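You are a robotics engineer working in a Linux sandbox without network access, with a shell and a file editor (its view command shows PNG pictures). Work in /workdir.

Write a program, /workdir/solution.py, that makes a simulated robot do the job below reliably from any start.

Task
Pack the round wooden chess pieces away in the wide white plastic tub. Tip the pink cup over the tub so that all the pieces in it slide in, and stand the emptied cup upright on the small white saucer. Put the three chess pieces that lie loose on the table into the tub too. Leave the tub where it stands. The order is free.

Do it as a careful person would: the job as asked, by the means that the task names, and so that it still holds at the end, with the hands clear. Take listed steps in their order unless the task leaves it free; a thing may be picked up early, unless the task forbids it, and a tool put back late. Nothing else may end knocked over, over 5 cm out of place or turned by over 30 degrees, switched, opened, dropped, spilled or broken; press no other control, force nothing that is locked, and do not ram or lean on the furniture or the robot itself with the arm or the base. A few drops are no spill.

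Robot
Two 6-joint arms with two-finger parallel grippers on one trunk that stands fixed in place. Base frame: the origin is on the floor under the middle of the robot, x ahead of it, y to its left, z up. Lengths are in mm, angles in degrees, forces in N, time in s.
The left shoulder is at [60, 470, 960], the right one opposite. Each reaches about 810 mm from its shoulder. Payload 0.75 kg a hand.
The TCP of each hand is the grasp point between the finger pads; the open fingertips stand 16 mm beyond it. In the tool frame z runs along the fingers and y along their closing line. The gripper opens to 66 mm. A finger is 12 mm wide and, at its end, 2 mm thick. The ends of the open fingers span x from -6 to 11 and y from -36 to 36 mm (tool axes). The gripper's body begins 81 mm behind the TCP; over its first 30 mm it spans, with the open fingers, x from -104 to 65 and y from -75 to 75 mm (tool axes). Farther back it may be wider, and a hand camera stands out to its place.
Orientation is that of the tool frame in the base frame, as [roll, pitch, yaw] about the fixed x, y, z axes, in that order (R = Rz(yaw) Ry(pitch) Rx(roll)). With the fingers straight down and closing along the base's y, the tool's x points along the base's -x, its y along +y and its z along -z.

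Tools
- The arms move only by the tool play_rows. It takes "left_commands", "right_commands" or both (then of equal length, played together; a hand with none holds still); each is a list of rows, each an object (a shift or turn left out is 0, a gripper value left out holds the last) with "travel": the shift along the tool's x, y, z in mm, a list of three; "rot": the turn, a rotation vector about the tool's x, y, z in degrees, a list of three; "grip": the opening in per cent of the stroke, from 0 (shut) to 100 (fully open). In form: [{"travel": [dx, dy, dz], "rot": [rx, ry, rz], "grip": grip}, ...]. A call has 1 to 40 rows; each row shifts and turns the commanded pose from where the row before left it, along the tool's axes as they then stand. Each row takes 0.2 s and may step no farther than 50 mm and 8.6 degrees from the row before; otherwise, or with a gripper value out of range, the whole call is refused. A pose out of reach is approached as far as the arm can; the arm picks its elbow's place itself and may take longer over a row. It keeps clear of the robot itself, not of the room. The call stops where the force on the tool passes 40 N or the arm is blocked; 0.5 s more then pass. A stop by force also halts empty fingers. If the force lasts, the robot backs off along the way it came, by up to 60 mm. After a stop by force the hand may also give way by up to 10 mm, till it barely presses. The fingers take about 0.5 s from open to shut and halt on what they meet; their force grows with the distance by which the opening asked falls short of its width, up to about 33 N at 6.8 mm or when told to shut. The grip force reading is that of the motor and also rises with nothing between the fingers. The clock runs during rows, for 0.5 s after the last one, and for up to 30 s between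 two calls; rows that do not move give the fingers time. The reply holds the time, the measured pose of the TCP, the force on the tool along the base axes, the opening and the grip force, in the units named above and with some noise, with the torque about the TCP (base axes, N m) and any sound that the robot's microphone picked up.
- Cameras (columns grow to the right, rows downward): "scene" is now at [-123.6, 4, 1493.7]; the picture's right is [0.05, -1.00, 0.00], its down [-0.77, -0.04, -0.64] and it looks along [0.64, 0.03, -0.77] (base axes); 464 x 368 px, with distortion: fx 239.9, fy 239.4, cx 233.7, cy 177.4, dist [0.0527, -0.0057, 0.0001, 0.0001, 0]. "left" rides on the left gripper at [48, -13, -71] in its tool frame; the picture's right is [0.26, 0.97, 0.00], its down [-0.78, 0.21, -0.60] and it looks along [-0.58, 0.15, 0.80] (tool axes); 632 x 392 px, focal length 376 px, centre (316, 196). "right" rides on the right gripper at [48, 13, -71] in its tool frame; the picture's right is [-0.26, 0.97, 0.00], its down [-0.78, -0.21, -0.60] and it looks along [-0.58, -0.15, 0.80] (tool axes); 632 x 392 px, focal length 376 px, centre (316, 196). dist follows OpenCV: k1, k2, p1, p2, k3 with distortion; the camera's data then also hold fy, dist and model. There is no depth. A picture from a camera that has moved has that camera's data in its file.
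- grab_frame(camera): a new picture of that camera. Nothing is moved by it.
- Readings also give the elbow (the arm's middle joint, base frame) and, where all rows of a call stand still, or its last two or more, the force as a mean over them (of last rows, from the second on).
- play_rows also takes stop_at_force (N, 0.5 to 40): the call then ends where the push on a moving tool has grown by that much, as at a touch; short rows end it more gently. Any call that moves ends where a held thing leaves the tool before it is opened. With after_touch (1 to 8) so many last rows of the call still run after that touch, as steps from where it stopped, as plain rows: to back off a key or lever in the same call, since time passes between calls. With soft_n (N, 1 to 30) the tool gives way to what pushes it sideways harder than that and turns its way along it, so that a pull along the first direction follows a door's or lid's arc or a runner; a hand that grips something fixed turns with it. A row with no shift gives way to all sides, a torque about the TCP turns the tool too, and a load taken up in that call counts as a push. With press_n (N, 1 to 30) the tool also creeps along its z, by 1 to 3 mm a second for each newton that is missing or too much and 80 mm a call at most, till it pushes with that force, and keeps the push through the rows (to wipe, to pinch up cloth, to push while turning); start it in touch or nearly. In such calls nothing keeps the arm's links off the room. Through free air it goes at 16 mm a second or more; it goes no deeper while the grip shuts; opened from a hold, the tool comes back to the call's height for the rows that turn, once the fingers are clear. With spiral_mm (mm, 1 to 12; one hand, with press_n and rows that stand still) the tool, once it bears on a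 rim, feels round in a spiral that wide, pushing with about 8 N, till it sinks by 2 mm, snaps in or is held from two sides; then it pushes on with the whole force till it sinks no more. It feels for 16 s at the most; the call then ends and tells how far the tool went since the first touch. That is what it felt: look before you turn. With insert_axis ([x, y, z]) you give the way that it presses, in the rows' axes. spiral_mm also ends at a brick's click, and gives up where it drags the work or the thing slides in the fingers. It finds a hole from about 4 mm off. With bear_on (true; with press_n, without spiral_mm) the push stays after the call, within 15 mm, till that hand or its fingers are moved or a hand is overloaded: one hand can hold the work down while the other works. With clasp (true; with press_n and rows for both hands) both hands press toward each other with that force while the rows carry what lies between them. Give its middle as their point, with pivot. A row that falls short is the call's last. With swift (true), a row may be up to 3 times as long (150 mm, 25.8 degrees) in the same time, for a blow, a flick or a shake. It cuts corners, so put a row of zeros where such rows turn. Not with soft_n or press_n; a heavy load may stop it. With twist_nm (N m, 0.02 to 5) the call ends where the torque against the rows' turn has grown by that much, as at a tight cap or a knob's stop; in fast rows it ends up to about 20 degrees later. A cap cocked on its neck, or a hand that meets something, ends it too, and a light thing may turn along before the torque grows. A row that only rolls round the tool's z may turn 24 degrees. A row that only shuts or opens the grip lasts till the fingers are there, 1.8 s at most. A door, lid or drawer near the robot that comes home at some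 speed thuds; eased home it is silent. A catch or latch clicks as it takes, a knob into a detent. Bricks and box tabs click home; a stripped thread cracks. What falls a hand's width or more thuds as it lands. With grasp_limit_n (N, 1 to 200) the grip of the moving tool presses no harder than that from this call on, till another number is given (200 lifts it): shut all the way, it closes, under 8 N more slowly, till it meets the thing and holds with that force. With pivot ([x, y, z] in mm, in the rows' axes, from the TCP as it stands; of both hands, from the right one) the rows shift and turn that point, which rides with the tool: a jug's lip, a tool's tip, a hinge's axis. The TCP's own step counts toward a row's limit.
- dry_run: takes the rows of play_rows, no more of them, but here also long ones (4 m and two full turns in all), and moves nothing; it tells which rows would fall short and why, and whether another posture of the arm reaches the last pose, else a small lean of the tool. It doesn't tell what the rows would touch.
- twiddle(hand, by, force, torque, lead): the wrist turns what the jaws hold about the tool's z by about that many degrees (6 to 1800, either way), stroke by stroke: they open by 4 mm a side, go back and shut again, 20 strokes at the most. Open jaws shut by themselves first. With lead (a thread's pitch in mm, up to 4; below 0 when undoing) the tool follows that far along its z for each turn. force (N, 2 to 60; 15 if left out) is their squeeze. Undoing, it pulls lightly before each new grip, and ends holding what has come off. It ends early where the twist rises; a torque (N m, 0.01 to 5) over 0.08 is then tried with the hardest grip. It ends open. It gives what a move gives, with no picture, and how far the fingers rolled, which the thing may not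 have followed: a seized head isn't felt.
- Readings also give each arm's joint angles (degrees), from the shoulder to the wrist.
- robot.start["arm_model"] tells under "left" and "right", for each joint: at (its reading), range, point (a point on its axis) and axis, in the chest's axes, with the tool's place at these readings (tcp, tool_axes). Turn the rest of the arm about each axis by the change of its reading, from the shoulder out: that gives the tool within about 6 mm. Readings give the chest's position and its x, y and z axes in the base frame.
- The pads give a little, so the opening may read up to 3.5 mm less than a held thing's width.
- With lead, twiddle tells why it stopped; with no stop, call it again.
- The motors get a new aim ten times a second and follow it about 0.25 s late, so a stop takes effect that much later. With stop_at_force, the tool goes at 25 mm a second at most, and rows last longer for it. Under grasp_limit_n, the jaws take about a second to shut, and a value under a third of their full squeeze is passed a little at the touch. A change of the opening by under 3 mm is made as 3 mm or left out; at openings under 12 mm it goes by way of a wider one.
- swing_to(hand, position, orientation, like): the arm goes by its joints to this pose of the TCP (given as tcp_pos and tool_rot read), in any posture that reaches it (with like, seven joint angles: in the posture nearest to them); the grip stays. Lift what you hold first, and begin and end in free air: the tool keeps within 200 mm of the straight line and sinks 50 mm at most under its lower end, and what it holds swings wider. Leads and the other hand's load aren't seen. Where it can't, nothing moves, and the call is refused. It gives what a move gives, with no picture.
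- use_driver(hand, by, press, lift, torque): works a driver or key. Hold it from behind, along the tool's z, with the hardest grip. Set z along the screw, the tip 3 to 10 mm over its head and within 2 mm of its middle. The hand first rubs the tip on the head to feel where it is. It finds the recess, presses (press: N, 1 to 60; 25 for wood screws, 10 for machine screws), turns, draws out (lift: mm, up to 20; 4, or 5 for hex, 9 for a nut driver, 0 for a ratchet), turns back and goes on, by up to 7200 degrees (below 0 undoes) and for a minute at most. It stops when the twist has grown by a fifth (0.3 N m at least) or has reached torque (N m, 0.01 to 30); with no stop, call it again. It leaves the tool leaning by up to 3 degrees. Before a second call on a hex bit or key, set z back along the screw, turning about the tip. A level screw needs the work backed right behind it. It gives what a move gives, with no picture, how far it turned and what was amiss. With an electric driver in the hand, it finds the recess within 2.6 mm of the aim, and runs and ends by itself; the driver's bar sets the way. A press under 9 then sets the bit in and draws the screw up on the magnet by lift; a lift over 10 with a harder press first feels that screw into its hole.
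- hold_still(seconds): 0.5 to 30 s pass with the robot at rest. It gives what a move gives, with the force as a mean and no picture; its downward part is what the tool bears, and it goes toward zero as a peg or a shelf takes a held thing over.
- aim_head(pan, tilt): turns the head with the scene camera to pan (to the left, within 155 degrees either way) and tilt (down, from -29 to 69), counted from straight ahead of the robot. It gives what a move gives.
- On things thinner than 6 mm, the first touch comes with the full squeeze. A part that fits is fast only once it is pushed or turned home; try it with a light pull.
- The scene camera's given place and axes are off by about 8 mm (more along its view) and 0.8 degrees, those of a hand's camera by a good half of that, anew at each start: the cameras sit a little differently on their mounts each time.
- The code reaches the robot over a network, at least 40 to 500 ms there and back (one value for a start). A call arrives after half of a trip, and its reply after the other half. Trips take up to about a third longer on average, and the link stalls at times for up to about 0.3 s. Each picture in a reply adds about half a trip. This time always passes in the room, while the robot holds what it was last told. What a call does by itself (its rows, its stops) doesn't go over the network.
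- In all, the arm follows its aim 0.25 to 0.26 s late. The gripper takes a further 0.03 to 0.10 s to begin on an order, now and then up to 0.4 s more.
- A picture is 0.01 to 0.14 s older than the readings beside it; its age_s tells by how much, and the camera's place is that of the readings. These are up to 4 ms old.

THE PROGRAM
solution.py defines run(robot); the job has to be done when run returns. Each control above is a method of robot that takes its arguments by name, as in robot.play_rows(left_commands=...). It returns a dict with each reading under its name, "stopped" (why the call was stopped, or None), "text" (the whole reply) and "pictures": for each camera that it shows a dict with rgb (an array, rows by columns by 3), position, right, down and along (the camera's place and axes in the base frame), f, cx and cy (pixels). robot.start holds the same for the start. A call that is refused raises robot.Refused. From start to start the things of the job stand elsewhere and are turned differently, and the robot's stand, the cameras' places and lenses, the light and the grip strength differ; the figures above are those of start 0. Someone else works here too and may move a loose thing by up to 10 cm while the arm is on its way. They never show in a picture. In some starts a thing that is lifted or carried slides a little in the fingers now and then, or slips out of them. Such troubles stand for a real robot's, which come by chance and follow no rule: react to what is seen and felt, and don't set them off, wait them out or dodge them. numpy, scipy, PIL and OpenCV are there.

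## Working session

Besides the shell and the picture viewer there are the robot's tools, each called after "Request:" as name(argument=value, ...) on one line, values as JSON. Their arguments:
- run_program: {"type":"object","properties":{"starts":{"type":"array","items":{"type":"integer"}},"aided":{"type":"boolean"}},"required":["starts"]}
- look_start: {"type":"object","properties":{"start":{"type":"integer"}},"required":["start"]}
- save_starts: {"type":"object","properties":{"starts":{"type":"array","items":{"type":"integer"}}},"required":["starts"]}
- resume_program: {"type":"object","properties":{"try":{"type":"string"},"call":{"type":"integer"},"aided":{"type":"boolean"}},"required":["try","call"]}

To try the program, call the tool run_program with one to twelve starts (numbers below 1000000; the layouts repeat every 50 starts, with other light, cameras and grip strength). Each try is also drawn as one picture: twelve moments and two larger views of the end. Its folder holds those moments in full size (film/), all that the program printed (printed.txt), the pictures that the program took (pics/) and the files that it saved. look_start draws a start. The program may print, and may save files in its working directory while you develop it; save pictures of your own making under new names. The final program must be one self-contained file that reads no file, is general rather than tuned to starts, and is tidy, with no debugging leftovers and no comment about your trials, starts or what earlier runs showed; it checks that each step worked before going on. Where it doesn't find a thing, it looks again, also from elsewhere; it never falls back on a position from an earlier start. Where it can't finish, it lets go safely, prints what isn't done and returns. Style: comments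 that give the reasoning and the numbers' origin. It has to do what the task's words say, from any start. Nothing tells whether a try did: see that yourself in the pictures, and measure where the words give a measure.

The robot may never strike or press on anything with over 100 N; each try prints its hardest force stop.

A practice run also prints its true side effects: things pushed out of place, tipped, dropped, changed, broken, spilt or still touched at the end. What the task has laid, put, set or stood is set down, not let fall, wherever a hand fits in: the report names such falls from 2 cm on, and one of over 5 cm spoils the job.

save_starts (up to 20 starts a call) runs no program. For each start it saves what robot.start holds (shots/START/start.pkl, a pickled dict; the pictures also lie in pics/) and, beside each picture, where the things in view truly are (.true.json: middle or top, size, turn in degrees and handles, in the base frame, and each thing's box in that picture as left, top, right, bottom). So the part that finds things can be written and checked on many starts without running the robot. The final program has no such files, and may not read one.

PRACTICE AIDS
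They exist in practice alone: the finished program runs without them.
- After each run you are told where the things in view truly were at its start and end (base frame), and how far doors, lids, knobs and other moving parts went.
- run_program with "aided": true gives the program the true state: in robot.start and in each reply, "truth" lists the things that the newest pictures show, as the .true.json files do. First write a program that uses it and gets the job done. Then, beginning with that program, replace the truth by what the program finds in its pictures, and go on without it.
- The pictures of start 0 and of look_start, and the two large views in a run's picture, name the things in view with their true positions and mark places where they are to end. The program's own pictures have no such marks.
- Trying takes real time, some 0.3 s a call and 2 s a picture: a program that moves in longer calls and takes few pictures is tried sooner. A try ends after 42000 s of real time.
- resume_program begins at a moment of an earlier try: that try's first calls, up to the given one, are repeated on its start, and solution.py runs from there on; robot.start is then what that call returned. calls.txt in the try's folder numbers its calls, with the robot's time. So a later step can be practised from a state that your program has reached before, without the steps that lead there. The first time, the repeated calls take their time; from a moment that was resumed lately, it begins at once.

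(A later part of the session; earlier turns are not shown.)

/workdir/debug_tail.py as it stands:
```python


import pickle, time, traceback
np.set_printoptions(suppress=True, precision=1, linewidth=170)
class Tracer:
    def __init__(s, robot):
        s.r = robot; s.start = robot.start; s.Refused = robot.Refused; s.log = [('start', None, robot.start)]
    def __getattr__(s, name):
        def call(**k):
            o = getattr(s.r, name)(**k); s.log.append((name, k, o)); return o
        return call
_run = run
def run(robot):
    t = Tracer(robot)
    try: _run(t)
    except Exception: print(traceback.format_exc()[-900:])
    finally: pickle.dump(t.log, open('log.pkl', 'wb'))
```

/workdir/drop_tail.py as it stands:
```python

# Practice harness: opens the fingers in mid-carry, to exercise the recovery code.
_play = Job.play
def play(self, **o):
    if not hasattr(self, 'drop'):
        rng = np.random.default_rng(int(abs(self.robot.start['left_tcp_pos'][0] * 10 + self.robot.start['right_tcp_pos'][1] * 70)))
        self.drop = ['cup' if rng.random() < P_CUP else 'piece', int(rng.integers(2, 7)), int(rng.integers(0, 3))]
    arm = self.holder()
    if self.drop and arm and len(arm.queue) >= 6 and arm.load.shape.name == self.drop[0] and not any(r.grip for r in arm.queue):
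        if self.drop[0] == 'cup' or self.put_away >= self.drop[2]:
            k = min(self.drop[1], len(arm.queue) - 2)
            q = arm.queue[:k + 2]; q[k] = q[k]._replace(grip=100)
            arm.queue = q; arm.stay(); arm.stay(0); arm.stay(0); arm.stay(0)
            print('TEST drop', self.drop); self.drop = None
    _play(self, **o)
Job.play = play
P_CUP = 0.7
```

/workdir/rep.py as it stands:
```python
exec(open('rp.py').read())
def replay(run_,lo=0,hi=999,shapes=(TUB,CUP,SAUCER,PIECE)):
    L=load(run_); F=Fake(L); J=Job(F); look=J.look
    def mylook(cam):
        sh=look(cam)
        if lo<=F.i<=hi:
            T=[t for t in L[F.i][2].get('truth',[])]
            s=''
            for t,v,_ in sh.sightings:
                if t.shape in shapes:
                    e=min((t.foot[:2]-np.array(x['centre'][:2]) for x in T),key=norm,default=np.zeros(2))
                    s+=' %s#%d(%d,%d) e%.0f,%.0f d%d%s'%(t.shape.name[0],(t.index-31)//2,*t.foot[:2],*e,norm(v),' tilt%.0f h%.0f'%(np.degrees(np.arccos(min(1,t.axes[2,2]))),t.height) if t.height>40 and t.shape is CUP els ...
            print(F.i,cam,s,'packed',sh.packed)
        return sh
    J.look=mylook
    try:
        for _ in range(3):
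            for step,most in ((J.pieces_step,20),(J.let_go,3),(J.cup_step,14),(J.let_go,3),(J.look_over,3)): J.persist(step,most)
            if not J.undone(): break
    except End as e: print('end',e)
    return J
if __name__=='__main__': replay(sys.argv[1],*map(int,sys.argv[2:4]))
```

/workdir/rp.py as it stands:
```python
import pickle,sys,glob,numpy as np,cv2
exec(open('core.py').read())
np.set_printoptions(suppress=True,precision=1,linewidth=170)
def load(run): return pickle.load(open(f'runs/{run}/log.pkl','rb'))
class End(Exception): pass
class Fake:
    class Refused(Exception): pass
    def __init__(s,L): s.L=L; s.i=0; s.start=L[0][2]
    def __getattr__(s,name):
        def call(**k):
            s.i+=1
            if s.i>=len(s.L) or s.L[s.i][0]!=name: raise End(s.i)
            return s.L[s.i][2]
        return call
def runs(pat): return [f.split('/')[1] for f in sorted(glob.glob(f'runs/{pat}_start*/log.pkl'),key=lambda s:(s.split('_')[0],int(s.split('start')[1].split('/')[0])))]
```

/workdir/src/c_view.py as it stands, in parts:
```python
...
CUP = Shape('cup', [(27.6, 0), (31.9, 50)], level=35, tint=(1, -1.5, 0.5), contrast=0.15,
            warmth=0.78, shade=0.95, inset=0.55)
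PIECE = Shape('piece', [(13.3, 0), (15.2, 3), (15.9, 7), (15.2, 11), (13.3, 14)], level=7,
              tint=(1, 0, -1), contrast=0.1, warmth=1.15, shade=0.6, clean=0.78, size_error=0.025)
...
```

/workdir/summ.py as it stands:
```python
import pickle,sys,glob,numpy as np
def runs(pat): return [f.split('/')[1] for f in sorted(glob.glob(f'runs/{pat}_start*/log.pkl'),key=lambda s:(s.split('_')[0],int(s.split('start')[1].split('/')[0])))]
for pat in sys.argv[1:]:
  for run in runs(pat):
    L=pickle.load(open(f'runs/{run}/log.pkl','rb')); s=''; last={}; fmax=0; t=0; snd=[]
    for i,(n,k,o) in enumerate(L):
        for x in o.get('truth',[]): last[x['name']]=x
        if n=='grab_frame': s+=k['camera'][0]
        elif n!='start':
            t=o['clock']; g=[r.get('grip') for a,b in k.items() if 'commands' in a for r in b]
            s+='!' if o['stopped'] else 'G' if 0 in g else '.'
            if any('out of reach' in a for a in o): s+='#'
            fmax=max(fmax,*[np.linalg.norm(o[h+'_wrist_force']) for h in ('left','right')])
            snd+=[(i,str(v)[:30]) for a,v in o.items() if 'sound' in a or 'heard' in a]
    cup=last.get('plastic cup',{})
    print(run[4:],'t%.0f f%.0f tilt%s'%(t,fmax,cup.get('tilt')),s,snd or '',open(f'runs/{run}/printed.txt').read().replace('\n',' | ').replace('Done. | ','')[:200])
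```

Request:
run_program(starts=[100,101,102,103,104,105,106,107,108,109], aided=true)

```text
start 100: the program ran to its end; ended at 51 s after 35 calls; force stops 0; side effects: none; picture: runs/017_start100/film.png
truly, at the start (base frame, mm): plastic cup middle [400.0, 200.0, 755.0], turned 90.0 degrees; coconut basin middle [498.0, -2.0, 760.0], turned -107.0 degrees; red adviser chess piece middle [400.0, 200.0, 755.0], turned 90.0 degrees; red elephant chess piece middle [400.0, 200.0, 741.0], turned 90.0 degrees; dipping dish middle [243.0, 213.0, 741.0], turned 34.0 degrees; black general chess piece middle [573.0, -273.0, 737.0], turned 49.0 degrees; black elephant chess piece middle [364.0, -176.0, 737.0], turned -63.0 degrees; red horse chess piece middle [330.0, -42.0, 737.0], turned -158.0 degrees; folding table middle [450.0, 0.0, 365.0], turned 90.0 degrees
truly, at the end (base frame, mm): plastic cup middle [243.0, 211.0, 767.0], turned 42.0 degrees; coconut basin middle [498.0, -2.0, 760.0], turned -107.0 degrees; red adviser chess piece middle [451.0, 32.0, 741.0], turned 72.0 degrees; red elephant chess piece middle [476.0, -3.0, 741.0], turned 82.0 degrees; dipping dish middle [243.0, 212.0, 741.0], turned 34.0 degrees; black general chess piece middle [483.0, 46.0, 741.0], turned -2.0 degrees; black elephant chess piece middle [488.0, -35.0, 741.0], turned -104.0 degrees; red horse chess piece middle [516.0, 5.0, 741.0], turned 108.0 degrees
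TEST drop ['piece', 6, 2]
Stopped: the piece slipped out of the right hand
Done.

start 101: the program ran to its end; ended at 78 s after 53 calls; force stops 0; side effects: none; picture: runs/017_start101/film.png
truly, at the start (base frame, mm): plastic cup middle [450.0, 150.0, 755.0], turned 90.0 degrees; coconut basin middle [562.0, -16.0, 760.0], turned -85.0 degrees; red adviser chess piece middle [450.0, 150.0, 755.0], turned 90.0 degrees; dipping dish middle [233.0, 33.0, 741.0], turned 175.0 degrees; black general chess piece middle [567.0, -307.0, 737.0], turned 139.0 degrees; black elephant chess piece middle [272.0, -107.0, 737.0], turned 24.0 degrees; red horse chess piece middle [340.0, 25.0, 737.0], turned -136.0 degrees
truly, at the end (base frame, mm): plastic cup middle [235.0, 32.0, 768.0], turned 64.0 degrees; coconut basin middle [562.0, -16.0, 760.0], turned -85.0 degrees; red adviser chess piece middle [534.0, -73.0, 749.0], turned 0.0 degrees; red elephant chess piece middle [508.0, -30.0, 741.0], turned 180.0 degrees; dipping dish middle [235.0, 31.0, 741.0], turned 174.0 degrees; black general chess piece middle [548.0, 12.0, 741.0], turned -99.0 degrees; black elephant chess piece middle [568.0, -65.0, 741.0], turned -41.0 degrees; red horse chess piece middle [596.0, 2.0, 741.0], turned -102.0 degrees
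TEST drop ['cup', 5, 0]
Stopped: the cup slipped out of the left hand
Done.

start 102: the program ran to its end; ended at 60 s after 43 calls; force stops 0; side effects: none; picture: runs/017_start102/film.png
truly, at the start (base frame, mm): plastic cup middle [450.0, 250.0, 755.0], turned 90.0 degrees; coconut basin middle [542.0, 80.0, 760.0], turned 93.0 degrees; red adviser chess piece middle [450.0, 250.0, 755.0], turned 90.0 degrees; red elephant chess piece middle [450.0, 250.0, 741.0], turned 90.0 degrees; dipping dish middle [349.0, 301.0, 741.0], turned 51.0 degrees; black general chess piece middle [454.0, -69.0, 737.0], turned 160.0 degrees; black elephant chess piece middle [272.0, 43.0, 737.0], turned 9.0 degrees; red horse chess piece middle [355.0, 18.0, 737.0], turned 57.0 degrees
truly, at the end (base frame, mm): plastic cup middle [351.0, 302.0, 767.0], turned 62.0 degrees; coconut basin middle [541.0, 82.0, 760.0], turned 93.0 degrees; red adviser chess piece middle [507.0, 99.0, 741.0], turned 98.0 degrees; red elephant chess piece middle [485.0, 72.0, 741.0], turned 60.0 degrees; dipping dish middle [351.0, 302.0, 741.0], turned 51.0 degrees; black general chess piece middle [573.0, 83.0, 741.0], turned -172.0 degrees; black elephant chess piece middle [509.0, 133.0, 741.0], turned 39.0 degrees; red horse chess piece middle [529.0, 49.0, 741.0], turned 86.0 degrees
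TEST drop ['cup', 4, 1]
Stopped: the cup slipped out of the left hand
Done.

start 103: the program ran to its end; ended at 70 s after 45 calls; force stops 0; side effects: none; picture: runs/017_start103/film.png
truly, at the start (base frame, mm): plastic cup middle [400.0, 200.0, 755.0], turned 90.0 degrees; coconut basin middle [530.0, 0.0, 760.0], turned 90.0 degrees; red adviser chess piece middle [400.0, 200.0, 755.0], turned 90.0 degrees; red elephant chess piece middle [400.0, 200.0, 741.0], turned 90.0 degrees; dipping dish middle [258.0, 227.0, 741.0], turned 100.0 degrees; black general chess piece middle [431.0, -204.0, 737.0], turned -90.0 degrees; black elephant chess piece middle [355.0, 5.0, 737.0], turned 44.0 degrees; red horse chess piece middle [280.0, -109.0, 737.0], turned 4.0 degrees
truly, at the end (base frame, mm): plastic cup middle [255.0, 228.0, 767.0], turned 42.0 degrees; coconut basin middle [533.0, 0.0, 760.0], turned 90.0 degrees; red adviser chess piece middle [482.0, 26.0, 741.0], turned 33.0 degrees; red elephant chess piece middle [477.0, -6.0, 741.0], turned 175.0 degrees; dipping dish middle [255.0, 229.0, 741.0], turned 100.0 degrees; black general chess piece middle [526.0, -21.0, 741.0], turned -124.0 degrees; black elephant chess piece middle [526.0, 47.0, 741.0], turned -157.0 degrees; red horse chess piece middle [563.0, -1.0, 741.0], turned -16.0 degrees
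TEST drop ['cup', 3, 1]
Stopped: the cup slipped out of the left hand
Done.

start 104: the program ran to its end; ended at 66 s after 47 calls; force stops 0; side effects: none; picture: runs/017_start104/film.png
truly, at the start (base frame, mm): plastic cup middle [450.0, 250.0, 755.0], turned 90.0 degrees; coconut basin middle [546.0, 30.0, 760.0], turned -4.0 degrees; red adviser chess piece middle [450.0, 250.0, 755.0], turned 90.0 degrees; dipping dish middle [333.0, 236.0, 741.0], turned 26.0 degrees; black general chess piece middle [516.0, -217.0, 737.0], turned 134.0 degrees; black elephant chess piece middle [306.0, -77.0, 737.0], turned 71.0 degrees; red horse chess piece middle [247.0, 55.0, 737.0], turned -42.0 degrees
truly, at the end (base frame, mm): plastic cup middle [334.0, 237.0, 767.0], turned 59.0 degrees; coconut basin middle [547.0, 29.0, 760.0], turned -4.0 degrees; red adviser chess piece middle [530.0, 83.0, 741.0], turned 79.0 degrees; red elephant chess piece middle [503.0, 65.0, 741.0], turned 11.0 degrees; dipping dish middle [334.0, 237.0, 741.0], turned 26.0 degrees; black general chess piece middle [529.0, 6.0, 755.0], turned 144.0 degrees; black elephant chess piece middle [530.0, 1.0, 741.0], turned 101.0 degrees; red horse chess piece middle [537.0, 43.0, 741.0], turned 85.0 degrees
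TEST drop ['cup', 4, 0]
Stopped: the cup slipped out of the left hand
Done.

start 105: the program ran to its end; ended at 67 s after 49 calls; force stops 0; side effects: none; picture: runs/017_start105/film.png
truly, at the start (base frame, mm): plastic cup middle [450.0, 150.0, 755.0], turned 90.0 degrees; coconut basin middle [580.0, -50.0, 760.0], turned 90.0 degrees; red adviser chess piece middle [450.0, 150.0, 755.0], turned 90.0 degrees; dipping dish middle [303.0, 117.0, 741.0], turned -175.0 degrees; black general chess piece middle [585.0, -215.0, 737.0], turned -5.0 degrees; black elephant chess piece middle [421.0, -260.0, 737.0], turned 127.0 degrees; red horse chess piece middle [293.0, -29.0, 737.0], turned 132.0 degrees
truly, at the end (base frame, mm): plastic cup middle [304.0, 117.0, 767.0], turned 61.0 degrees; coconut basin middle [580.0, -49.0, 760.0], turned 90.0 degrees; red adviser chess piece middle [538.0, 1.0, 749.0], turned 51.0 degrees; red elephant chess piece middle [588.0, -23.0, 741.0], turned -39.0 degrees; dipping dish middle [304.0, 117.0, 741.0], turned -176.0 degrees; black general chess piece middle [551.0, -34.0, 741.0], turned 12.0 degrees; black elephant chess piece middle [562.0, -81.0, 741.0], turned 83.0 degrees; red horse chess piece middle [615.0, -50.0, 741.0], turned -161.0 degrees
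TEST drop ['cup', 4, 1]
Stopped: the cup slipped out of the left hand
Done.

start 106: the program ran to its end; ended at 72 s after 52 calls; force stops 0; side effects: none; picture: runs/017_start106/film.png
truly, at the start (base frame, mm): plastic cup middle [500.0, 300.0, 755.0], turned 90.0 degrees; coconut basin middle [597.0, 99.0, 760.0], turned -97.0 degrees; red adviser chess piece middle [500.0, 300.0, 755.0], turned 90.0 degrees; dipping dish middle [305.0, 181.0, 741.0], turned 76.0 degrees; black general chess piece middle [418.0, -151.0, 737.0], turned 129.0 degrees; black elephant chess piece middle [433.0, -82.0, 737.0], turned -101.0 degrees; red horse chess piece middle [354.0, 4.0, 737.0], turned 113.0 degrees
truly, at the end (base frame, mm): plastic cup middle [306.0, 181.0, 767.0], turned 44.0 degrees; coconut basin middle [597.0, 99.0, 760.0], turned -97.0 degrees; red adviser chess piece middle [569.0, 96.0, 741.0], turned 91.0 degrees; red elephant chess piece middle [543.0, 75.0, 741.0], turned 78.0 degrees; dipping dish middle [306.0, 181.0, 741.0], turned 77.0 degrees; black general chess piece middle [616.0, 128.0, 741.0], turned 160.0 degrees; black elephant chess piece middle [616.0, 76.0, 741.0], turned -98.0 degrees; red horse chess piece middle [572.0, 127.0, 741.0], turned 167.0 degrees
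TEST drop ['cup', 3, 0]
Stopped: the cup slipped out of the left hand
Done.

start 107: the program ran to its end; ended at 63 s after 50 calls; force stops 0; side effects: none; picture: runs/017_start107/film.png
truly, at the start (base frame, mm): plastic cup middle [400.0, 200.0, 755.0], turned 90.0 degrees; coconut basin middle [493.0, -21.0, 760.0], turned 83.0 degrees; red adviser chess piece middle [400.0, 200.0, 755.0], turned 90.0 degrees; dipping dish middle [277.0, 122.0, 741.0], turned -89.0 degrees; black general chess piece middle [502.0, -329.0, 737.0], turned -137.0 degrees; black elephant chess piece middle [243.0, -201.0, 737.0], turned 85.0 degrees; red horse chess piece middle [310.0, -101.0, 737.0], turned 118.0 degrees
truly, at the end (base frame, mm): plastic cup middle [276.0, 124.0, 767.0], turned 77.0 degrees; coconut basin middle [493.0, -21.0, 760.0], turned 83.0 degrees; red adviser chess piece middle [469.0, 31.0, 741.0], turned 5.0 degrees; red elephant chess piece middle [464.0, -2.0, 741.0], turned 50.0 degrees; dipping dish middle [276.0, 124.0, 741.0], turned -89.0 degrees; black general chess piece middle [496.0, 9.0, 741.0], turned -180.0 degrees; black elephant chess piece middle [519.0, -36.0, 741.0], turned -41.0 degrees; red horse chess piece middle [474.0, -47.0, 741.0], turned 100.0 degrees
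TEST drop ['cup', 4, 2]
Stopped: the cup slipped out of the left hand
Done.

start 108: the program ran to its end; ended at 68 s after 44 calls; force stops 0; side effects: none; picture: runs/017_start108/film.png
truly, at the start (base frame, mm): plastic cup middle [450.0, 200.0, 755.0], turned 90.0 degrees; coconut basin middle [559.0, 15.0, 760.0], turned 175.0 degrees; red adviser chess piece middle [450.0, 200.0, 755.0], turned 90.0 degrees; dipping dish middle [243.0, 168.0, 741.0], turned 74.0 degrees; black general chess piece middle [396.0, -276.0, 737.0], turned -6.0 degrees; black elephant chess piece middle [485.0, -137.0, 737.0], turned -37.0 degrees; red horse chess piece middle [308.0, -37.0, 737.0], turned -15.0 degrees
truly, at the end (base frame, mm): plastic cup middle [241.0, 168.0, 767.0], turned 41.0 degrees; coconut basin middle [557.0, 14.0, 760.0], turned 175.0 degrees; red adviser chess piece middle [510.0, 42.0, 741.0], turned 117.0 degrees; red elephant chess piece middle [493.0, 16.0, 750.0], turned -111.0 degrees; dipping dish middle [241.0, 168.0, 741.0], turned 75.0 degrees; black general chess piece middle [540.0, -12.0, 741.0], turned -155.0 degrees; black elephant chess piece middle [541.0, -4.0, 755.0], turned -39.0 degrees; red horse chess piece middle [543.0, 41.0, 741.0], turned 59.0 degrees
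TEST drop ['cup', 5, 1]
Stopped: the cup slipped out of the left hand
Done.

start 109: the program ran to its end; ended at 68 s after 43 calls; force stops 0; side effects: none; picture: runs/017_start109/film.png
truly, at the start (base frame, mm): plastic cup middle [450.0, 250.0, 755.0], turned 90.0 degrees; coconut basin middle [580.0, 50.0, 760.0], turned 90.0 degrees; red adviser chess piece middle [450.0, 250.0, 755.0], turned 90.0 degrees; red elephant chess piece middle [450.0, 250.0, 741.0], turned 90.0 degrees; dipping dish middle [251.0, 126.0, 741.0], turned -85.0 degrees; black general chess piece middle [371.0, -207.0, 737.0], turned 22.0 degrees; black elephant chess piece middle [283.0, -105.0, 737.0], turned -88.0 degrees; red horse chess piece middle [375.0, 159.0, 737.0], turned -31.0 degrees
truly, at the end (base frame, mm): plastic cup middle [252.0, 126.0, 768.0], turned 46.0 degrees; coconut basin middle [579.0, 50.0, 760.0], turned 90.0 degrees; red adviser chess piece middle [542.0, 102.0, 748.0], turned 11.0 degrees; red elephant chess piece middle [587.0, 107.0, 747.0], turned -157.0 degrees; dipping dish middle [252.0, 126.0, 741.0], turned -85.0 degrees; black general chess piece middle [571.0, 51.0, 749.0], turned -9.0 degrees; black elephant chess piece middle [553.0, 31.0, 741.0], turned -58.0 degrees; red horse chess piece middle [566.0, 82.0, 741.0], turned 40.0 degrees
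TEST drop ['cup', 4, 1]
Stopped: the cup slipped out of the left hand
Done.
```

```bash
cd /workdir && python3 summ.py 017 | cut -c1-150; for s in 101 103 108; do python3 moves.py 017_start$s | grep -n "cup \[" | cut -c1-230; echo; done; diff <(cat src/*.py) core.py && echo core-current
```

```text
start100 t50 f28 tilt5 .rG.rl..rG.r..rGG.l.lG.lr.rsl..l.sl  TEST drop ['piece', 6, 2] | Stopped: the piece slipped out of the right hand | 
start101 t77 f29 tilt1 .rG.r..rrG.rl..rG.rl..s.slr.r.l.lGG.s.lG.lr.rsl..l.sl [(35, 'thud')] TEST drop ['cup', 5, 0] | Stopped: the cup slipped out of 
start102 t60 f25 tilt0 .lG.lr..lG.lr..lG.lr..l.lGG.s.lG.l.rl..l.sl  TEST drop ['cup', 4, 1] | Stopped: the cup slipped out of the left hand | 
start103 t70 f34 tilt3 .rrG.rl..lG.l..rG.rl..l.lGG.s.lG.lr.rsl..l.sl  TEST drop ['cup', 3, 1] | Stopped: the cup slipped out of the left hand | 
start104 t66 f28 tilt0 s.s.llG.l..lG.lr..rG.r..l.lGG.s.lG.lr.rsl..l.sl  TEST drop ['cup', 4, 0] | Stopped: the cup slipped out of the left hand | 
start105 t66 f28 tilt0 .rrG.r..r.r.rG.r..s.rG.rl..l.lGG.s.lG.l.rsl..l.sl  TEST drop ['cup', 4, 1] | Stopped: the cup slipped out of the left hand | 
start106 t72 f24 tilt1 .l.l.lG.lr..lG.lr..rG..lG.lr..l.lGG.s.lGG.l.rl..l.sl  TEST drop ['cup', 3, 0] | Stopped: the cup slipped out of the left hand |
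start107 t63 f33 tilt1 .rrG.rl..rrG.r..s.r.rrG.r..l.lGG.s.lG.lr.rsl..l.sl  TEST drop ['cup', 4, 2] | Stopped: the cup slipped out of the left hand | 
start108 t68 f27 tilt1 .llG.l..rG.r..rG.r..l.llGG.s.lG.lr.rsl..l.sl  TEST drop ['cup', 5, 1] | Stopped: the cup slipped out of the left hand | 
start109 t68 f29 tilt0 .lG.l..lG.l..rG.rl..l.lGG.s.lG.lr.rsl..l.sl [(25, 'thud')] TEST drop ['cup', 4, 1] | Stopped: the cup slipped out of the left h
37:35 play {'l': 11} t52.0 L[504  62 860] w0 R[ 324 -396 1011] w66  | cup [460 138 755] ; red adviser [457 130 755] ; red elephant [456 136 741] {'heard': 'thud'}
43:41 play {'l': 11} t61.2 L[559 -18 864] w58 R[ 324 -396 1011] w66  | cup [563 -11 859] ; red adviser [567 -18 859] ; red elephant [562 -15 845] 
46:44 play {'l': 33} t69.4 L[226  30 807] w58 R[ 324 -396 1012] w66  | cup [234  34 811] tilt1 ; red adviser [534 -73 749] tilt90 ; red elephant [508 -30 741] ; black general [548  12 741] 
50:48 play {'l': 3} t72.2 L[226  30 776] w58 R[ 324 -396 1013] w66  | cup [234  33 781] tilt1 
51:49 play {'l': 8} t74.7 L[273  48 847] w66 R[ 324 -396 1013] w66  | cup [235  32 768] tilt1 ; dish [235  31 741] 

29:27 play {'l': 9} t45.7 L[443 130 855] w0 R[ 332 -399 1006] w65  | cup [402 200 755] ; red adviser [407 199 755] 
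34:32 play {'l': 6} t51.2 L[394 203 751] w58 R[ 332 -399 1006] w65  | cup [399 202 755] ; red elephant [398 202 741] 
35:33 play {'l': 11} t54.2 L[522  -2 861] w58 R[ 331 -399 1006] w65  | cup [527   0 860] tilt1 ; red adviser [532   4 860] tilt1 ; red elephant [526  -1 846] tilt1 
37:35 grab right | cup [529  -1 860] tilt1 
38:36 play {'l': 35} t62.6 L[257 229 806] w58 R[ 331 -399 1007] w65  | cup [260 227 810] tilt2 ; red adviser [482  26 741] ; red elephant [477  -6 741] ; black elephant [526  47 741] 
39:37 grab right | cup [260 227 808] tilt2 
42:40 play {'l': 2} t64.9 L[253 229 774] w58 R[ 331 -399 1007] w65  | cup [257 227 778] tilt1 
43:41 play {'l': 8} t67.4 L[306 232 845] w66 R[ 331 -399 1007] w65  | cup [255 228 767] tilt3 ; dish [255 229 741] 

27:25 play {'l': 7} t37.4 L[462 201 779] w60 R[ 333 -398 1010] w66  | cup [449 198 755] ; red adviser [449 198 755] ; red elephant [449 198 741] 
28:26 play {'l': 11} t44.3 L[535  79 877] w0 R[ 332 -398 1010] w66  | cup [474 144 755] ; red adviser [471 138 755] ; red elephant [468 146 741] 
34:32 play {'l': 8} t52.4 L[567  23 868] w56 R[ 331 -398 1010] w66  | cup [559  15 856] tilt1 ; red adviser [560   8 856] tilt1 ; red elephant [553  12 842] tilt1 
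37:35 play {'l': 35} t60.8 L[251 162 833] w56 R[ 331 -398 1011] w66  | cup [243 166 812] tilt1 ; red adviser [510  42 741] tilt180 ; red elephant [493  16 750] tilt90 ; black elephant [541  -4 755] 
41:39 play {'l': 2} t63.0 L[249 163 798] w56 R[ 331 -398 1011] w66  | cup [240 168 778] tilt1 
42:40 play {'l': 8} t65.3 L[297 179 867] w66 R[ 331 -398 1011] w66  | cup [241 168 767] tilt1 ; dish [241 168 741] 

core-current
```

```bash
cd /workdir && sed -i "s/^P_CUP = .*/P_CUP = 0.5/; s/k = min(self.drop\[1\], len(arm.queue) - 2)/k = min(self.drop[1] + 4 if self.drop[0] == 'cup' else self.drop[1] - 1, len(arm.queue) - 2)/" drop_tail.py && cat core.py debug_tail.py drop_tail.py > solution.py && python3 -c "import solution" && grep -n "k = min" drop_tail.py
```

```text
11:            k = min(self.drop[1] + 4 if self.drop[0] == 'cup' else self.drop[1] - 1, len(arm.queue) - 2)
```

Request:
run_program(starts=[110,111,112,113,114,115,116,117,118,119], aided=true)

```text
start 110: the program ran to its end; ended at 128 s after 143 calls; force stops 0; side effects: pink cup tipped; harm booked: melted (ice block, law home: 0.0 to 0.0419); pink cup was dropped, not set down; picture: runs/018_start110/film.png
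truly, at the start (base frame, mm): plastic cup middle [400.0, 200.0, 755.0], turned 90.0 degrees; coconut basin middle [503.0, 37.0, 760.0], turned -179.0 degrees; red adviser chess piece middle [400.0, 200.0, 755.0], turned 90.0 degrees; dipping dish middle [252.0, 67.0, 741.0], turned -56.0 degrees; black general chess piece middle [341.0, -222.0, 737.0], turned 53.0 degrees; black elephant chess piece middle [236.0, -198.0, 737.0], turned -107.0 degrees; red horse chess piece middle [268.0, -98.0, 737.0], turned 167.0 degrees
truly, at the end (base frame, mm): plastic cup middle [461.0, 63.0, 763.0], turned -149.0 degrees; coconut basin middle [499.0, 35.0, 760.0], turned -179.0 degrees; red adviser chess piece middle [492.0, 4.0, 749.0], turned -115.0 degrees; red elephant chess piece middle [487.0, 28.0, 749.0], turned -70.0 degrees; dipping dish middle [252.0, 67.0, 741.0], turned -56.0 degrees; black general chess piece middle [529.0, 55.0, 741.0], turned 42.0 degrees; black elephant chess piece middle [532.0, 1.0, 741.0], turned -153.0 degrees; red horse chess piece middle [487.0, -22.0, 741.0], turned 179.0 degrees
TEST drop ['cup', 6, 2]
Stopped: the cup slipped out of the left hand
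Stuck: the cup is nowhere to be seen
Stuck: the cup is nowhere to be seen
Stuck: the cup is nowhere to be seen
Not done: the cup is not seen to be emptied; the cup is not seen to stand upright on the saucer

start 111: the program ran to its end; ended at 69 s after 42 calls; force stops 0; side effects: none; picture: runs/018_start111/film.png
truly, at the start (base frame, mm): plastic cup middle [500.0, 200.0, 755.0], turned 90.0 degrees; coconut basin middle [580.0, -2.0, 760.0], turned 89.0 degrees; red adviser chess piece middle [500.0, 200.0, 755.0], turned 90.0 degrees; dipping dish middle [297.0, 134.0, 741.0], turned 134.0 degrees; black general chess piece middle [487.0, -212.0, 737.0], turned 1.0 degrees; black elephant chess piece middle [347.0, -175.0, 737.0], turned -175.0 degrees; red horse chess piece middle [326.0, -93.0, 737.0], turned -143.0 degrees
truly, at the end (base frame, mm): plastic cup middle [297.0, 133.0, 767.0], turned 55.0 degrees; coconut basin middle [580.0, -2.0, 760.0], turned 89.0 degrees; red adviser chess piece middle [534.0, 35.0, 741.0], turned 151.0 degrees; red elephant chess piece middle [522.0, 5.0, 741.0], turned -28.0 degrees; dipping dish middle [297.0, 133.0, 741.0], turned 135.0 degrees; black general chess piece middle [563.0, -28.0, 755.0], turned -4.0 degrees; black elephant chess piece middle [564.0, 18.0, 741.0], turned 174.0 degrees; red horse chess piece middle [563.0, -32.0, 741.0], turned 129.0 degrees
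TEST drop ['piece', 4, 2]
Stopped: the piece slipped out of the right hand
Done.

start 112: the program ran to its end; ended at 58 s after 44 calls; force stops 0; side effects: none; picture: runs/018_start112/film.png
truly, at the start (base frame, mm): plastic cup middle [500.0, -300.0, 755.0], turned -90.0 degrees; coconut basin middle [370.0, -100.0, 760.0], turned -90.0 degrees; red adviser chess piece middle [500.0, -300.0, 755.0], turned -90.0 degrees; dipping dish middle [703.0, -293.0, 741.0], turned -126.0 degrees; black general chess piece middle [416.0, 106.0, 737.0], turned 142.0 degrees; black elephant chess piece middle [502.0, 78.0, 737.0], turned -75.0 degrees; red horse chess piece middle [569.0, 27.0, 737.0], turned 163.0 degrees; detergent tablet middle [230.0, -60.0, 743.0], turned -90.0 degrees; detergent tablet middle [230.0, -140.0, 743.0], turned -90.0 degrees; detergent tablet middle [230.0, -100.0, 743.0], turned -90.0 degrees; detergent tablet tray middle [230.0, -100.0, 737.0], turned -90.0 degrees
truly, at the end (base frame, mm): plastic cup middle [703.0, -293.0, 768.0], turned -145.0 degrees; coconut basin middle [370.0, -100.0, 760.0], turned -90.0 degrees; red adviser chess piece middle [363.0, -160.0, 749.0], turned 164.0 degrees; red elephant chess piece middle [405.0, -153.0, 750.0], turned 170.0 degrees; dipping dish middle [704.0, -293.0, 741.0], turned -126.0 degrees; black general chess piece middle [353.0, -75.0, 741.0], turned -168.0 degrees; black elephant chess piece middle [399.0, -84.0, 741.0], turned -81.0 degrees; red horse chess piece middle [345.0, -112.0, 741.0], turned 142.0 degrees; detergent tablet middle [230.0, -140.0, 743.0], turned -90.0 degrees; detergent tablet middle [230.0, -100.0, 743.0], turned -90.0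 degrees; detergent tablet tray middle [230.0, -100.0, 737.0], turned -90.0 degrees
TEST drop ['piece', 3, 1]
Stopped: the piece slipped out of the left hand
Done.

start 113: the program ran to its end; ended at 180 s after 148 calls; force stops 0; side effects: pink cup tipped; harm booked: melted (ice block, law home: 0.0 to 0.0601); pink cup was dropped, not set down; picture: runs/018_start113/film.png
truly, at the start (base frame, mm): plastic cup middle [450.0, 150.0, 755.0], turned 90.0 degrees; coconut basin middle [547.0, -37.0, 760.0], turned -168.0 degrees; red adviser chess piece middle [450.0, 150.0, 755.0], turned 90.0 degrees; red elephant chess piece middle [450.0, 150.0, 741.0], turned 90.0 degrees; dipping dish middle [343.0, 152.0, 741.0], turned 166.0 degrees; black general chess piece middle [414.0, -234.0, 737.0], turned 151.0 degrees; black elephant chess piece middle [346.0, -190.0, 737.0], turned -80.0 degrees; red horse chess piece middle [246.0, -3.0, 737.0], turned -28.0 degrees
truly, at the end (base frame, mm): plastic cup middle [505.0, -24.0, 763.0], turned -178.0 degrees; coconut basin middle [547.0, -37.0, 760.0], turned -168.0 degrees; red adviser chess piece middle [540.0, -63.0, 755.0], turned -118.0 degrees; red elephant chess piece middle [502.0, -13.0, 754.0], turned -177.0 degrees; dipping dish middle [343.0, 152.0, 741.0], turned 167.0 degrees; black general chess piece middle [535.0, -65.0, 741.0], turned 100.0 degrees; black elephant chess piece middle [549.0, -35.0, 741.0], turned -96.0 degrees; red horse chess piece middle [595.0, -64.0, 741.0], turned -86.0 degrees
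TEST drop ['cup', 4, 2]
Stopped: the cup slipped out of the left hand
Stuck: the cup is nowhere to be seen
Stuck: the cup is nowhere to be seen
Stuck: the cup is nowhere to be seen
Not done: the cup is not seen to be emptied; the cup is not seen to stand upright on the saucer

start 114: the program ran to its end; ended at 72 s after 47 calls; force stops 0; side effects: none; picture: runs/018_start114/film.png
truly, at the start (base frame, mm): plastic cup middle [500.0, 300.0, 755.0], turned 90.0 degrees; coconut basin middle [593.0, 119.0, 760.0], turned 97.0 degrees; red adviser chess piece middle [500.0, 300.0, 755.0], turned 90.0 degrees; dipping dish middle [316.0, 179.0, 741.0], turned 110.0 degrees; black general chess piece middle [515.0, -229.0, 737.0], turned 53.0 degrees; black elephant chess piece middle [335.0, -3.0, 737.0], turned -79.0 degrees; red horse chess piece middle [398.0, 66.0, 737.0], turned -8.0 degrees
truly, at the end (base frame, mm): plastic cup middle [314.0, 182.0, 767.0], turned 59.0 degrees; coconut basin middle [591.0, 118.0, 760.0], turned 97.0 degrees; red adviser chess piece middle [547.0, 156.0, 741.0], turned 113.0 degrees; red elephant chess piece middle [542.0, 92.0, 741.0], turned 51.0 degrees; dipping dish middle [314.0, 182.0, 741.0], turned 114.0 degrees; black general chess piece middle [580.0, 90.0, 741.0], turned 68.0 degrees; black elephant chess piece middle [574.0, 129.0, 741.0], turned -19.0 degrees; red horse chess piece middle [627.0, 117.0, 741.0], turned -27.0 degrees
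TEST drop ['piece', 3, 0]
Stopped: the piece slipped out of the left hand
Done.

start 115: the program ran to its end; ended at 139 s after 139 calls; force stops 0; side effects: pink cup tipped; harm booked: melted (ice block, law home: 0.0 to 0.0457); pink cup was dropped, not set down; picture: runs/018_start115/film.png
truly, at the start (base frame, mm): plastic cup middle [400.0, 200.0, 755.0], turned 90.0 degrees; coconut basin middle [497.0, 6.0, 760.0], turned 76.0 degrees; red adviser chess piece middle [400.0, 200.0, 755.0], turned 90.0 degrees; red elephant chess piece middle [400.0, 200.0, 741.0], turned 90.0 degrees; dipping dish middle [246.0, 107.0, 741.0], turned -65.0 degrees; black general chess piece middle [377.0, -210.0, 737.0], turned -153.0 degrees; black elephant chess piece middle [241.0, -31.0, 737.0], turned -103.0 degrees; red horse chess piece middle [289.0, -8.0, 737.0], turned -96.0 degrees; folding table middle [450.0, 0.0, 365.0], turned 90.0 degrees
truly, at the end (base frame, mm): plastic cup middle [474.0, 52.0, 769.0], turned 171.0 degrees; coconut basin middle [497.0, 6.0, 760.0], turned 76.0 degrees; red adviser chess piece middle [474.0, 47.0, 761.0], turned -147.0 degrees; dipping dish middle [246.0, 107.0, 741.0], turned -65.0 degrees; black general chess piece middle [512.0, -21.0, 741.0], turned 168.0 degrees; black elephant chess piece middle [470.0, -10.0, 741.0], turned -4.0 degrees; red horse chess piece middle [492.0, 18.0, 741.0], turned 22.0 degrees
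TEST drop ['cup', 5, 0]
Stopped: the cup slipped out of the left hand
Stuck: the cup is nowhere to be seen
Stuck: the cup is nowhere to be seen
Stuck: the cup is nowhere to be seen
Not done: the cup is not seen to be emptied; the cup is not seen to stand upright on the saucer

start 116: the program ran to its end; ended at 60 s after 42 calls; force stops 0; side effects: none; picture: runs/018_start116/film.png
truly, at the start (base frame, mm): plastic cup middle [450.0, 200.0, 755.0], turned 90.0 degrees; coconut basin middle [567.0, -26.0, 760.0], turned 91.0 degrees; red adviser chess piece middle [450.0, 200.0, 755.0], turned 90.0 degrees; dipping dish middle [328.0, 174.0, 741.0], turned 8.0 degrees; black general chess piece middle [417.0, -210.0, 737.0], turned 37.0 degrees; black elephant chess piece middle [253.0, -55.0, 737.0], turned 82.0 degrees; red horse chess piece middle [406.0, -104.0, 737.0], turned 35.0 degrees
truly, at the end (base frame, mm): plastic cup middle [325.0, 174.0, 767.0], turned 107.0 degrees; coconut basin middle [565.0, -27.0, 760.0], turned 91.0 degrees; red adviser chess piece middle [571.0, 45.0, 750.0], turned 19.0 degrees; red elephant chess piece middle [535.0, 12.0, 741.0], turned -49.0 degrees; dipping dish middle [325.0, 174.0, 741.0], turned 6.0 degrees; black general chess piece middle [551.0, -58.0, 741.0], turned -9.0 degrees; black elephant chess piece middle [603.0, -24.0, 741.0], turned 136.0 degrees; red horse chess piece middle [543.0, -19.0, 741.0], turned 13.0 degrees
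TEST drop ['piece', 4, 0]
Stopped: the piece slipped out of the right hand
Done.

start 117: the program ran to its end; ended at 179 s after 145 calls; force stops 0; side effects: pink cup tipped; harm booked: melted (ice block, law home: 0.0 to 0.0598); pink cup was dropped, not set down; picture: runs/018_start117/film.png
truly, at the start (base frame, mm): plastic cup middle [400.0, 200.0, 755.0], turned 90.0 degrees; coconut basin middle [530.0, 0.0, 760.0], turned 90.0 degrees; red adviser chess piece middle [400.0, 200.0, 755.0], turned 90.0 degrees; red elephant chess piece middle [400.0, 200.0, 741.0], turned 90.0 degrees; dipping dish middle [312.0, 38.0, 741.0], turned 25.0 degrees; black general chess piece middle [511.0, -179.0, 737.0], turned -8.0 degrees; black elephant chess piece middle [302.0, -58.0, 737.0], turned -118.0 degrees; red horse chess piece middle [222.0, 3.0, 737.0], turned 104.0 degrees; folding table middle [450.0, 0.0, 365.0], turned 90.0 degrees
truly, at the end (base frame, mm): plastic cup middle [537.0, 30.0, 763.0], turned 48.0 degrees; coconut basin middle [530.0, -1.0, 760.0], turned 90.0 degrees; dipping dish middle [312.0, 38.0, 741.0], turned 25.0 degrees; black general chess piece middle [565.0, 0.0, 741.0], turned -25.0 degrees; black elephant chess piece middle [510.0, -10.0, 741.0], turned -57.0 degrees; red horse chess piece middle [531.0, -32.0, 741.0], turned 7.0 degrees
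TEST drop ['cup', 5, 2]
Stopped: the cup slipped out of the left hand
Stuck: the cup is nowhere to be seen
Stuck: the cup is nowhere to be seen
Stuck: the cup is nowhere to be seen
Not done: the cup is not seen to be emptied; the cup is not seen to stand upright on the saucer

start 118: the program ran to its end; ended at 63 s after 44 calls; force stops 0; side effects: none; picture: runs/018_start118/film.png
truly, at the start (base frame, mm): plastic cup middle [450.0, 150.0, 755.0], turned 90.0 degrees; coconut basin middle [534.0, -46.0, 760.0], turned 103.0 degrees; red adviser chess piece middle [450.0, 150.0, 755.0], turned 90.0 degrees; dipping dish middle [239.0, 67.0, 741.0], turned -66.0 degrees; black general chess piece middle [496.0, -223.0, 737.0], turned 48.0 degrees; black elephant chess piece middle [385.0, -254.0, 737.0], turned 53.0 degrees; red horse chess piece middle [362.0, -16.0, 737.0], turned -81.0 degrees
truly, at the end (base frame, mm): plastic cup middle [241.0, 66.0, 767.0], turned 57.0 degrees; coconut basin middle [535.0, -45.0, 760.0], turned 103.0 degrees; red adviser chess piece middle [472.0, -26.0, 749.0], turned 69.0 degrees; red elephant chess piece middle [489.0, -44.0, 741.0], turned 64.0 degrees; dipping dish middle [241.0, 66.0, 741.0], turned -67.0 degrees; black general chess piece middle [565.0, -62.0, 741.0], turned 169.0 degrees; black elephant chess piece middle [520.0, -67.0, 741.0], turned 7.0 degrees; red horse chess piece middle [527.0, -17.0, 741.0], turned -158.0 degrees
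TEST drop ['piece', 2, 1]
Stopped: the piece slipped out of the right hand
Done.

start 119: the program ran to its end; ended at 154 s after 156 calls; force stops 0; side effects: pink cup tipped; harm booked: melted (ice block, law home: 0.0 to 0.051); pink cup was dropped, not set down; picture: runs/018_start119/film.png
truly, at the start (base frame, mm): plastic cup middle [450.0, 250.0, 755.0], turned 90.0 degrees; coconut basin middle [550.0, 56.0, 760.0], turned -175.0 degrees; red adviser chess piece middle [450.0, 250.0, 755.0], turned 90.0 degrees; red elephant chess piece middle [450.0, 250.0, 741.0], turned 90.0 degrees; dipping dish middle [354.0, 247.0, 741.0], turned -90.0 degrees; black general chess piece middle [485.0, -187.0, 737.0], turned 6.0 degrees; black elephant chess piece middle [237.0, -41.0, 737.0], turned -152.0 degrees; red horse chess piece middle [395.0, -77.0, 737.0], turned -168.0 degrees
truly, at the end (base frame, mm): plastic cup middle [546.0, 81.0, 763.0], turned -132.0 degrees; coconut basin middle [548.0, 57.0, 760.0], turned -175.0 degrees; red adviser chess piece middle [603.0, 58.0, 741.0], turned 32.0 degrees; dipping dish middle [354.0, 247.0, 741.0], turned -90.0 degrees; black general chess piece middle [553.0, 27.0, 755.0], turned 16.0 degrees; black elephant chess piece middle [549.0, 25.0, 741.0], turned -31.0 degrees; red horse chess piece middle [514.0, 26.0, 741.0], turned 141.0 degrees
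TEST drop ['cup', 6, 2]
Stopped: the cup slipped out of the left hand
Stuck: the cup is nowhere to be seen
Stuck: the cup is nowhere to be seen
Stuck: the cup is nowhere to be seen
Not done: 1 loose piece(s) not in the tub; the cup is not seen to be emptied; the cup is not seen to stand upright on the saucer
```

```bash
cd /workdir && cat > rep2.py <<'E'
# replay with the drop harness
exec(open('rep.py').read().split("if __name__")[0])
exec(open('drop_tail.py').read())
replay(sys.argv[1],*map(int,sys.argv[2:4]),shapes=(PIECE,CUP))
E
python3 rep2.py 018_start119 20 200 | grep -v "^[0-9]* [a-z]*  packed 0" | cut -c1-160 | head -70; python3 summ.py 018 | cut -c1-220
```

```text
20 left  p#4(482,-187) e-2,-1 d306 packed 0
21 right  p#4(483,-187) e-2,-1 d457 packed 0
24 right  p#4(485,-187) e0,-0 d124 packed 0
28 left  c#1(450,248) e1,-2 d400 packed 0
33 left  c#1(451,249) e1,-1 d167 packed 0
TEST drop ['cup', 6, 2]
Stopped: the cup slipped out of the left hand
39 left  packed 2
59 left  packed 1
63 right  packed 1
71 left  packed 2
Stuck: the cup is nowhere to be seen
90 left  packed 1
98 left  packed 1
106 left  packed 1
108 left  packed 1
Stuck: the cup is nowhere to be seen
129 left  packed 1
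141 right  packed 2
147 left  packed 1
153 left  packed 1
Stuck: the cup is nowhere to be seen
155 scene  p#9(487,-26) e-27,-53 d996 packed 0
start110 t127 f30 tilt88 .llG.lr..rG.rl..rG.rl..l.lGG.s.l.slr.r.l.r.l.l.l.r.r.r.r.r.l.l.l.slsslr.r.r.l.l.r.r.r.r.r.r.l.l.l.r.r.l.slsslr.r.r.l.l.r.r.r.r.r.r.r.r.l.l.l.sl  TEST drop ['cup', 6, 2] | Stopped: the cup slipped
start111 t68 f29 tilt1 .rG.r..rG.r..rGG.s.lG.lr..l.lG.lr.rl..l.sl  TEST drop ['piece', 4, 2] | Stopped: the piece slipped out of the right hand | 
start112 t58 f33 tilt6 .llG.lr..lGG.lG.lr..lG.lr..r.rG.rl.lsr..r.sr  TEST drop ['piece', 3, 1] | Stopped: the piece slipped out of the left hand | 
start113 t179 f31 tilt88 .rG.rl..rG.r..rG.rl..l.lGG.s.l.slr.r.r.l.l.r.r.r.r.r.l.r.l.r.r.l.slsslr.r.r.l.l.r.r.r.r.r.l.r.l.r.r.r.l.sl.rs.slr.r.r.l.l.r.r.l.l.r.r.r.r.r.r.r.l.sl  TEST drop ['cup', 4, 2] | Stopped: the cup sl
start114 t71 f22 tilt0 .llGG.lG.lr..lG.lr..rG..lG.lr..l.lG.lr.rl..l.sl  TEST drop ['piece', 3, 0] | Stopped: the piece slipped out of the left hand | 
start115 t138 f30 tilt65 .lG.lr..lG.l..rG.rl..l.lGG.s.l.slr.l.l.r.l.r.r.l.r.r.r.r.r.l.l.slsslr.l.l.r.l.r.r.r.r.r.l.r.r.r.l.l.slsslr.l.l.r.l.r.r.l.r.l.l.l.r.r.r.l.sl  TEST drop ['cup', 5, 0] | Stopped: the cup slipped out
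start116 t60 f33 tilt0 .rrGG.rG.rl..rG.rl..rG.rl..l.lG.l.rl..l.sl [(5, 'thud')] TEST drop ['piece', 4, 0] | Stopped: the piece slipped out of the right hand | 
start117 t178 f32 tilt88 .llG.lr..rG.rl..rG.rl..lGG.s.l.slr.r.r.r.r.r.r.r.r.r.r.r.r.r.r.r.r.srsslr.r.r.r.r.r.r.r.r.l.r.r.r.l.l.r.l.slsslr.r.r.r.r.r.r.r.l.r.r.l.l.l.l.l.sl  TEST drop ['cup', 5, 2] | Stopped: the cup slipp
start118 t62 f29 tilt0 .rG.r..rGG.rG.rl..s.rG.rl..l.lG.lr.rsl..l.sl  TEST drop ['piece', 2, 1] | Stopped: the piece slipped out of the right hand | 
start119 t153 f30 tilt88 .l.l.rG..llG.l..lG.lr..rG.rl..l.lGG.s.l.slr.r.r.r.l.r.r.r.l.r.r.l.r.r.l.r.l.slsslr.r.r.l.l.r.r.r.l.r.r.l.l.l.l.l.l.slsslr.r.r.l.l.r.r.r.l.r.r.l.l.l.l.l.l.sl  TEST drop ['cup', 6, 2] | Stopped: th
```

```bash
cd /workdir && python3 moves.py 016_start64 | cut -c1-150; cat runs/016_start64/calls.txt | cut -c1-90 | head -50
```

```text
== 016_start64
0 star  |  
1 play {'l': 5, 'r': 5} t2.2 L[389  70 785] w66 R[ 330 -398 1011] w66  |  
2 grab left |  
3 grab left |  
4 play {'l': 4} t6.0 L[404  63 746] w29 R[ 329 -398 1010] w66  | red horse [400  66 737] 
5 play {'l': 6} t8.2 L[573 130 829] w29 R[ 329 -399 1010] w66  | red horse [570 132 819] tilt11 
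6 grab left |  
7 grab right |  
8 play {'l': 4} t11.6 L[571 132 751] w43 R[ 329 -399 1010] w66  | red horse [568 134 741] 
9 play {'l': 9} t14.5 L[338   3 789] w66 R[ 328 -399 1010] w66  |  
10 grab left |  
11 play {'l': 4} t18.0 L[336  -7 747] w30 R[ 328 -399 1010] w66  | black elephant [337  -4 737] 
12 play {'l': 9} t20.9 L[608  91 829] w30 R[ 328 -399 1010] w66  | black elephant [607  92 820] tilt29 
13 grab left |  
14 grab right |  
15 play {'l': 5} t24.9 L[609  91 754] w44 R[ 328 -399 1010] w66  | black elephant [612  90 741] 
16 play {'l': 9, 'r': 9} t27.7 L[ 330  399 1013] w66 R[ 511 -231  793] w66  |  
17 grab right |  
18 play {'r': 4} t30.7 L[ 326  401 1012] w66 R[ 519 -225  748] w30  |  
19 play {'r': 10} t34.0 L[ 325  402 1012] w66 R[377 -37 749] w45  | black general [375 -38 737] 
20 play {'l': 9, 'r': 9} t36.9 L[363 -23 789] w66 R[ 331 -396 1011] w66  |  
21 grab left |  
22 play {'l': 4} t39.9 L[381 -37 748] w29 R[ 329 -399 1010] w66  | black general [380 -37 737] tilt1 
23 play {'l': 8} t42.5 L[607 144 829] w29 R[ 328 -399 1010] w66  | black general [606 144 819] tilt6 
24 grab left |  
25 grab right |  
26 play {'l': 4} t46.3 L[608 144 752] w44 R[ 328 -399 1010] w66  | basin [595 123 760] ; black general [608 147 741] ; black elephant [614  93 741] ; 
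27 play {'l': 10} t49.3 L[358 209 860] w66 R[ 328 -399 1010] w66  |  
28 grab left |  
29 play {'l': 3} t51.7 L[518 344 832] w66 R[ 327 -399 1010] w66  |  
30 grab left |  
31 play {'l': 7} t55.4 L[500 299 767] w57 R[ 327 -399 1010] w66  |  
32 play {'l': 9} t58.2 L[591 117 863] w57 R[ 327 -399 1010] w66  | cup [592 118 853] tilt1 ; red adviser [591 117 852] tilt1 ; red elephant [591 117 8
33 grab left | red adviser [593 118 853] tilt1 
34 grab right | red elephant [593 117 839] tilt1 
35 play {'l': 32} t67.2 L[315 180 821] w57 R[ 327 -399 1011] w66  | cup [316 179 810] tilt1 ; red adviser [557 109 741] tilt180 ; red elephant [552 10
36 grab right | cup [316 179 808] tilt1 
37 grab scene |  
38 grab left |  
39 play {'l': 2} t71.0 L[313 182 788] w57 R[ 327 -399 1011] w66  | cup [314 181 776] 
40 play {'l': 8} t73.8 L[357 211 859] w66 R[ 327 -400 1011] w66  | cup [314 180 767] tilt1 ; dish [314 180 741] 
41 grab left |  
42 play {'l': 7} t77.0 L[ 330  401 1009] w66 R[ 327 -400 1012] w66  |  
43 grab scene |  
44 grab left |  
1 2.2 s play_rows
2 2.6 s grab_frame
3 3.5 s grab_frame
4 6.0 s play_rows
5 8.2 s play_rows
6 8.7 s grab_frame
7 9.5 s grab_frame
8 11.6 s play_rows
9 14.5 s play_rows
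10 15.0 s grab_frame
11 18.0 s play_rows
12 20.9 s play_rows
13 21.5 s grab_frame
14 22.3 s grab_frame
15 24.9 s play_rows
16 27.7 s play_rows
17 28.3 s grab_frame
18 30.7 s play_rows
19 34.0 s play_rows
20 36.9 s play_rows
21 37.4 s grab_frame
22 39.9 s play_rows
23 42.5 s play_rows
24 43.0 s grab_frame
25 43.9 s grab_frame
26 46.3 s play_rows
27 49.3 s play_rows
28 49.8 s grab_frame
29 51.7 s play_rows
30 52.2 s grab_frame
31 55.4 s play_rows
32 58.2 s play_rows
33 58.7 s grab_frame
34 59.5 s grab_frame
35 67.2 s play_rows
36 67.7 s grab_frame
37 68.5 s grab_frame
38 69.3 s grab_frame
39 71.0 s play_rows
40 73.8 s play_rows
41 74.3 s grab_frame
42 77.0 s play_rows
43 77.6 s grab_frame
44 78.5 s grab_frame
```

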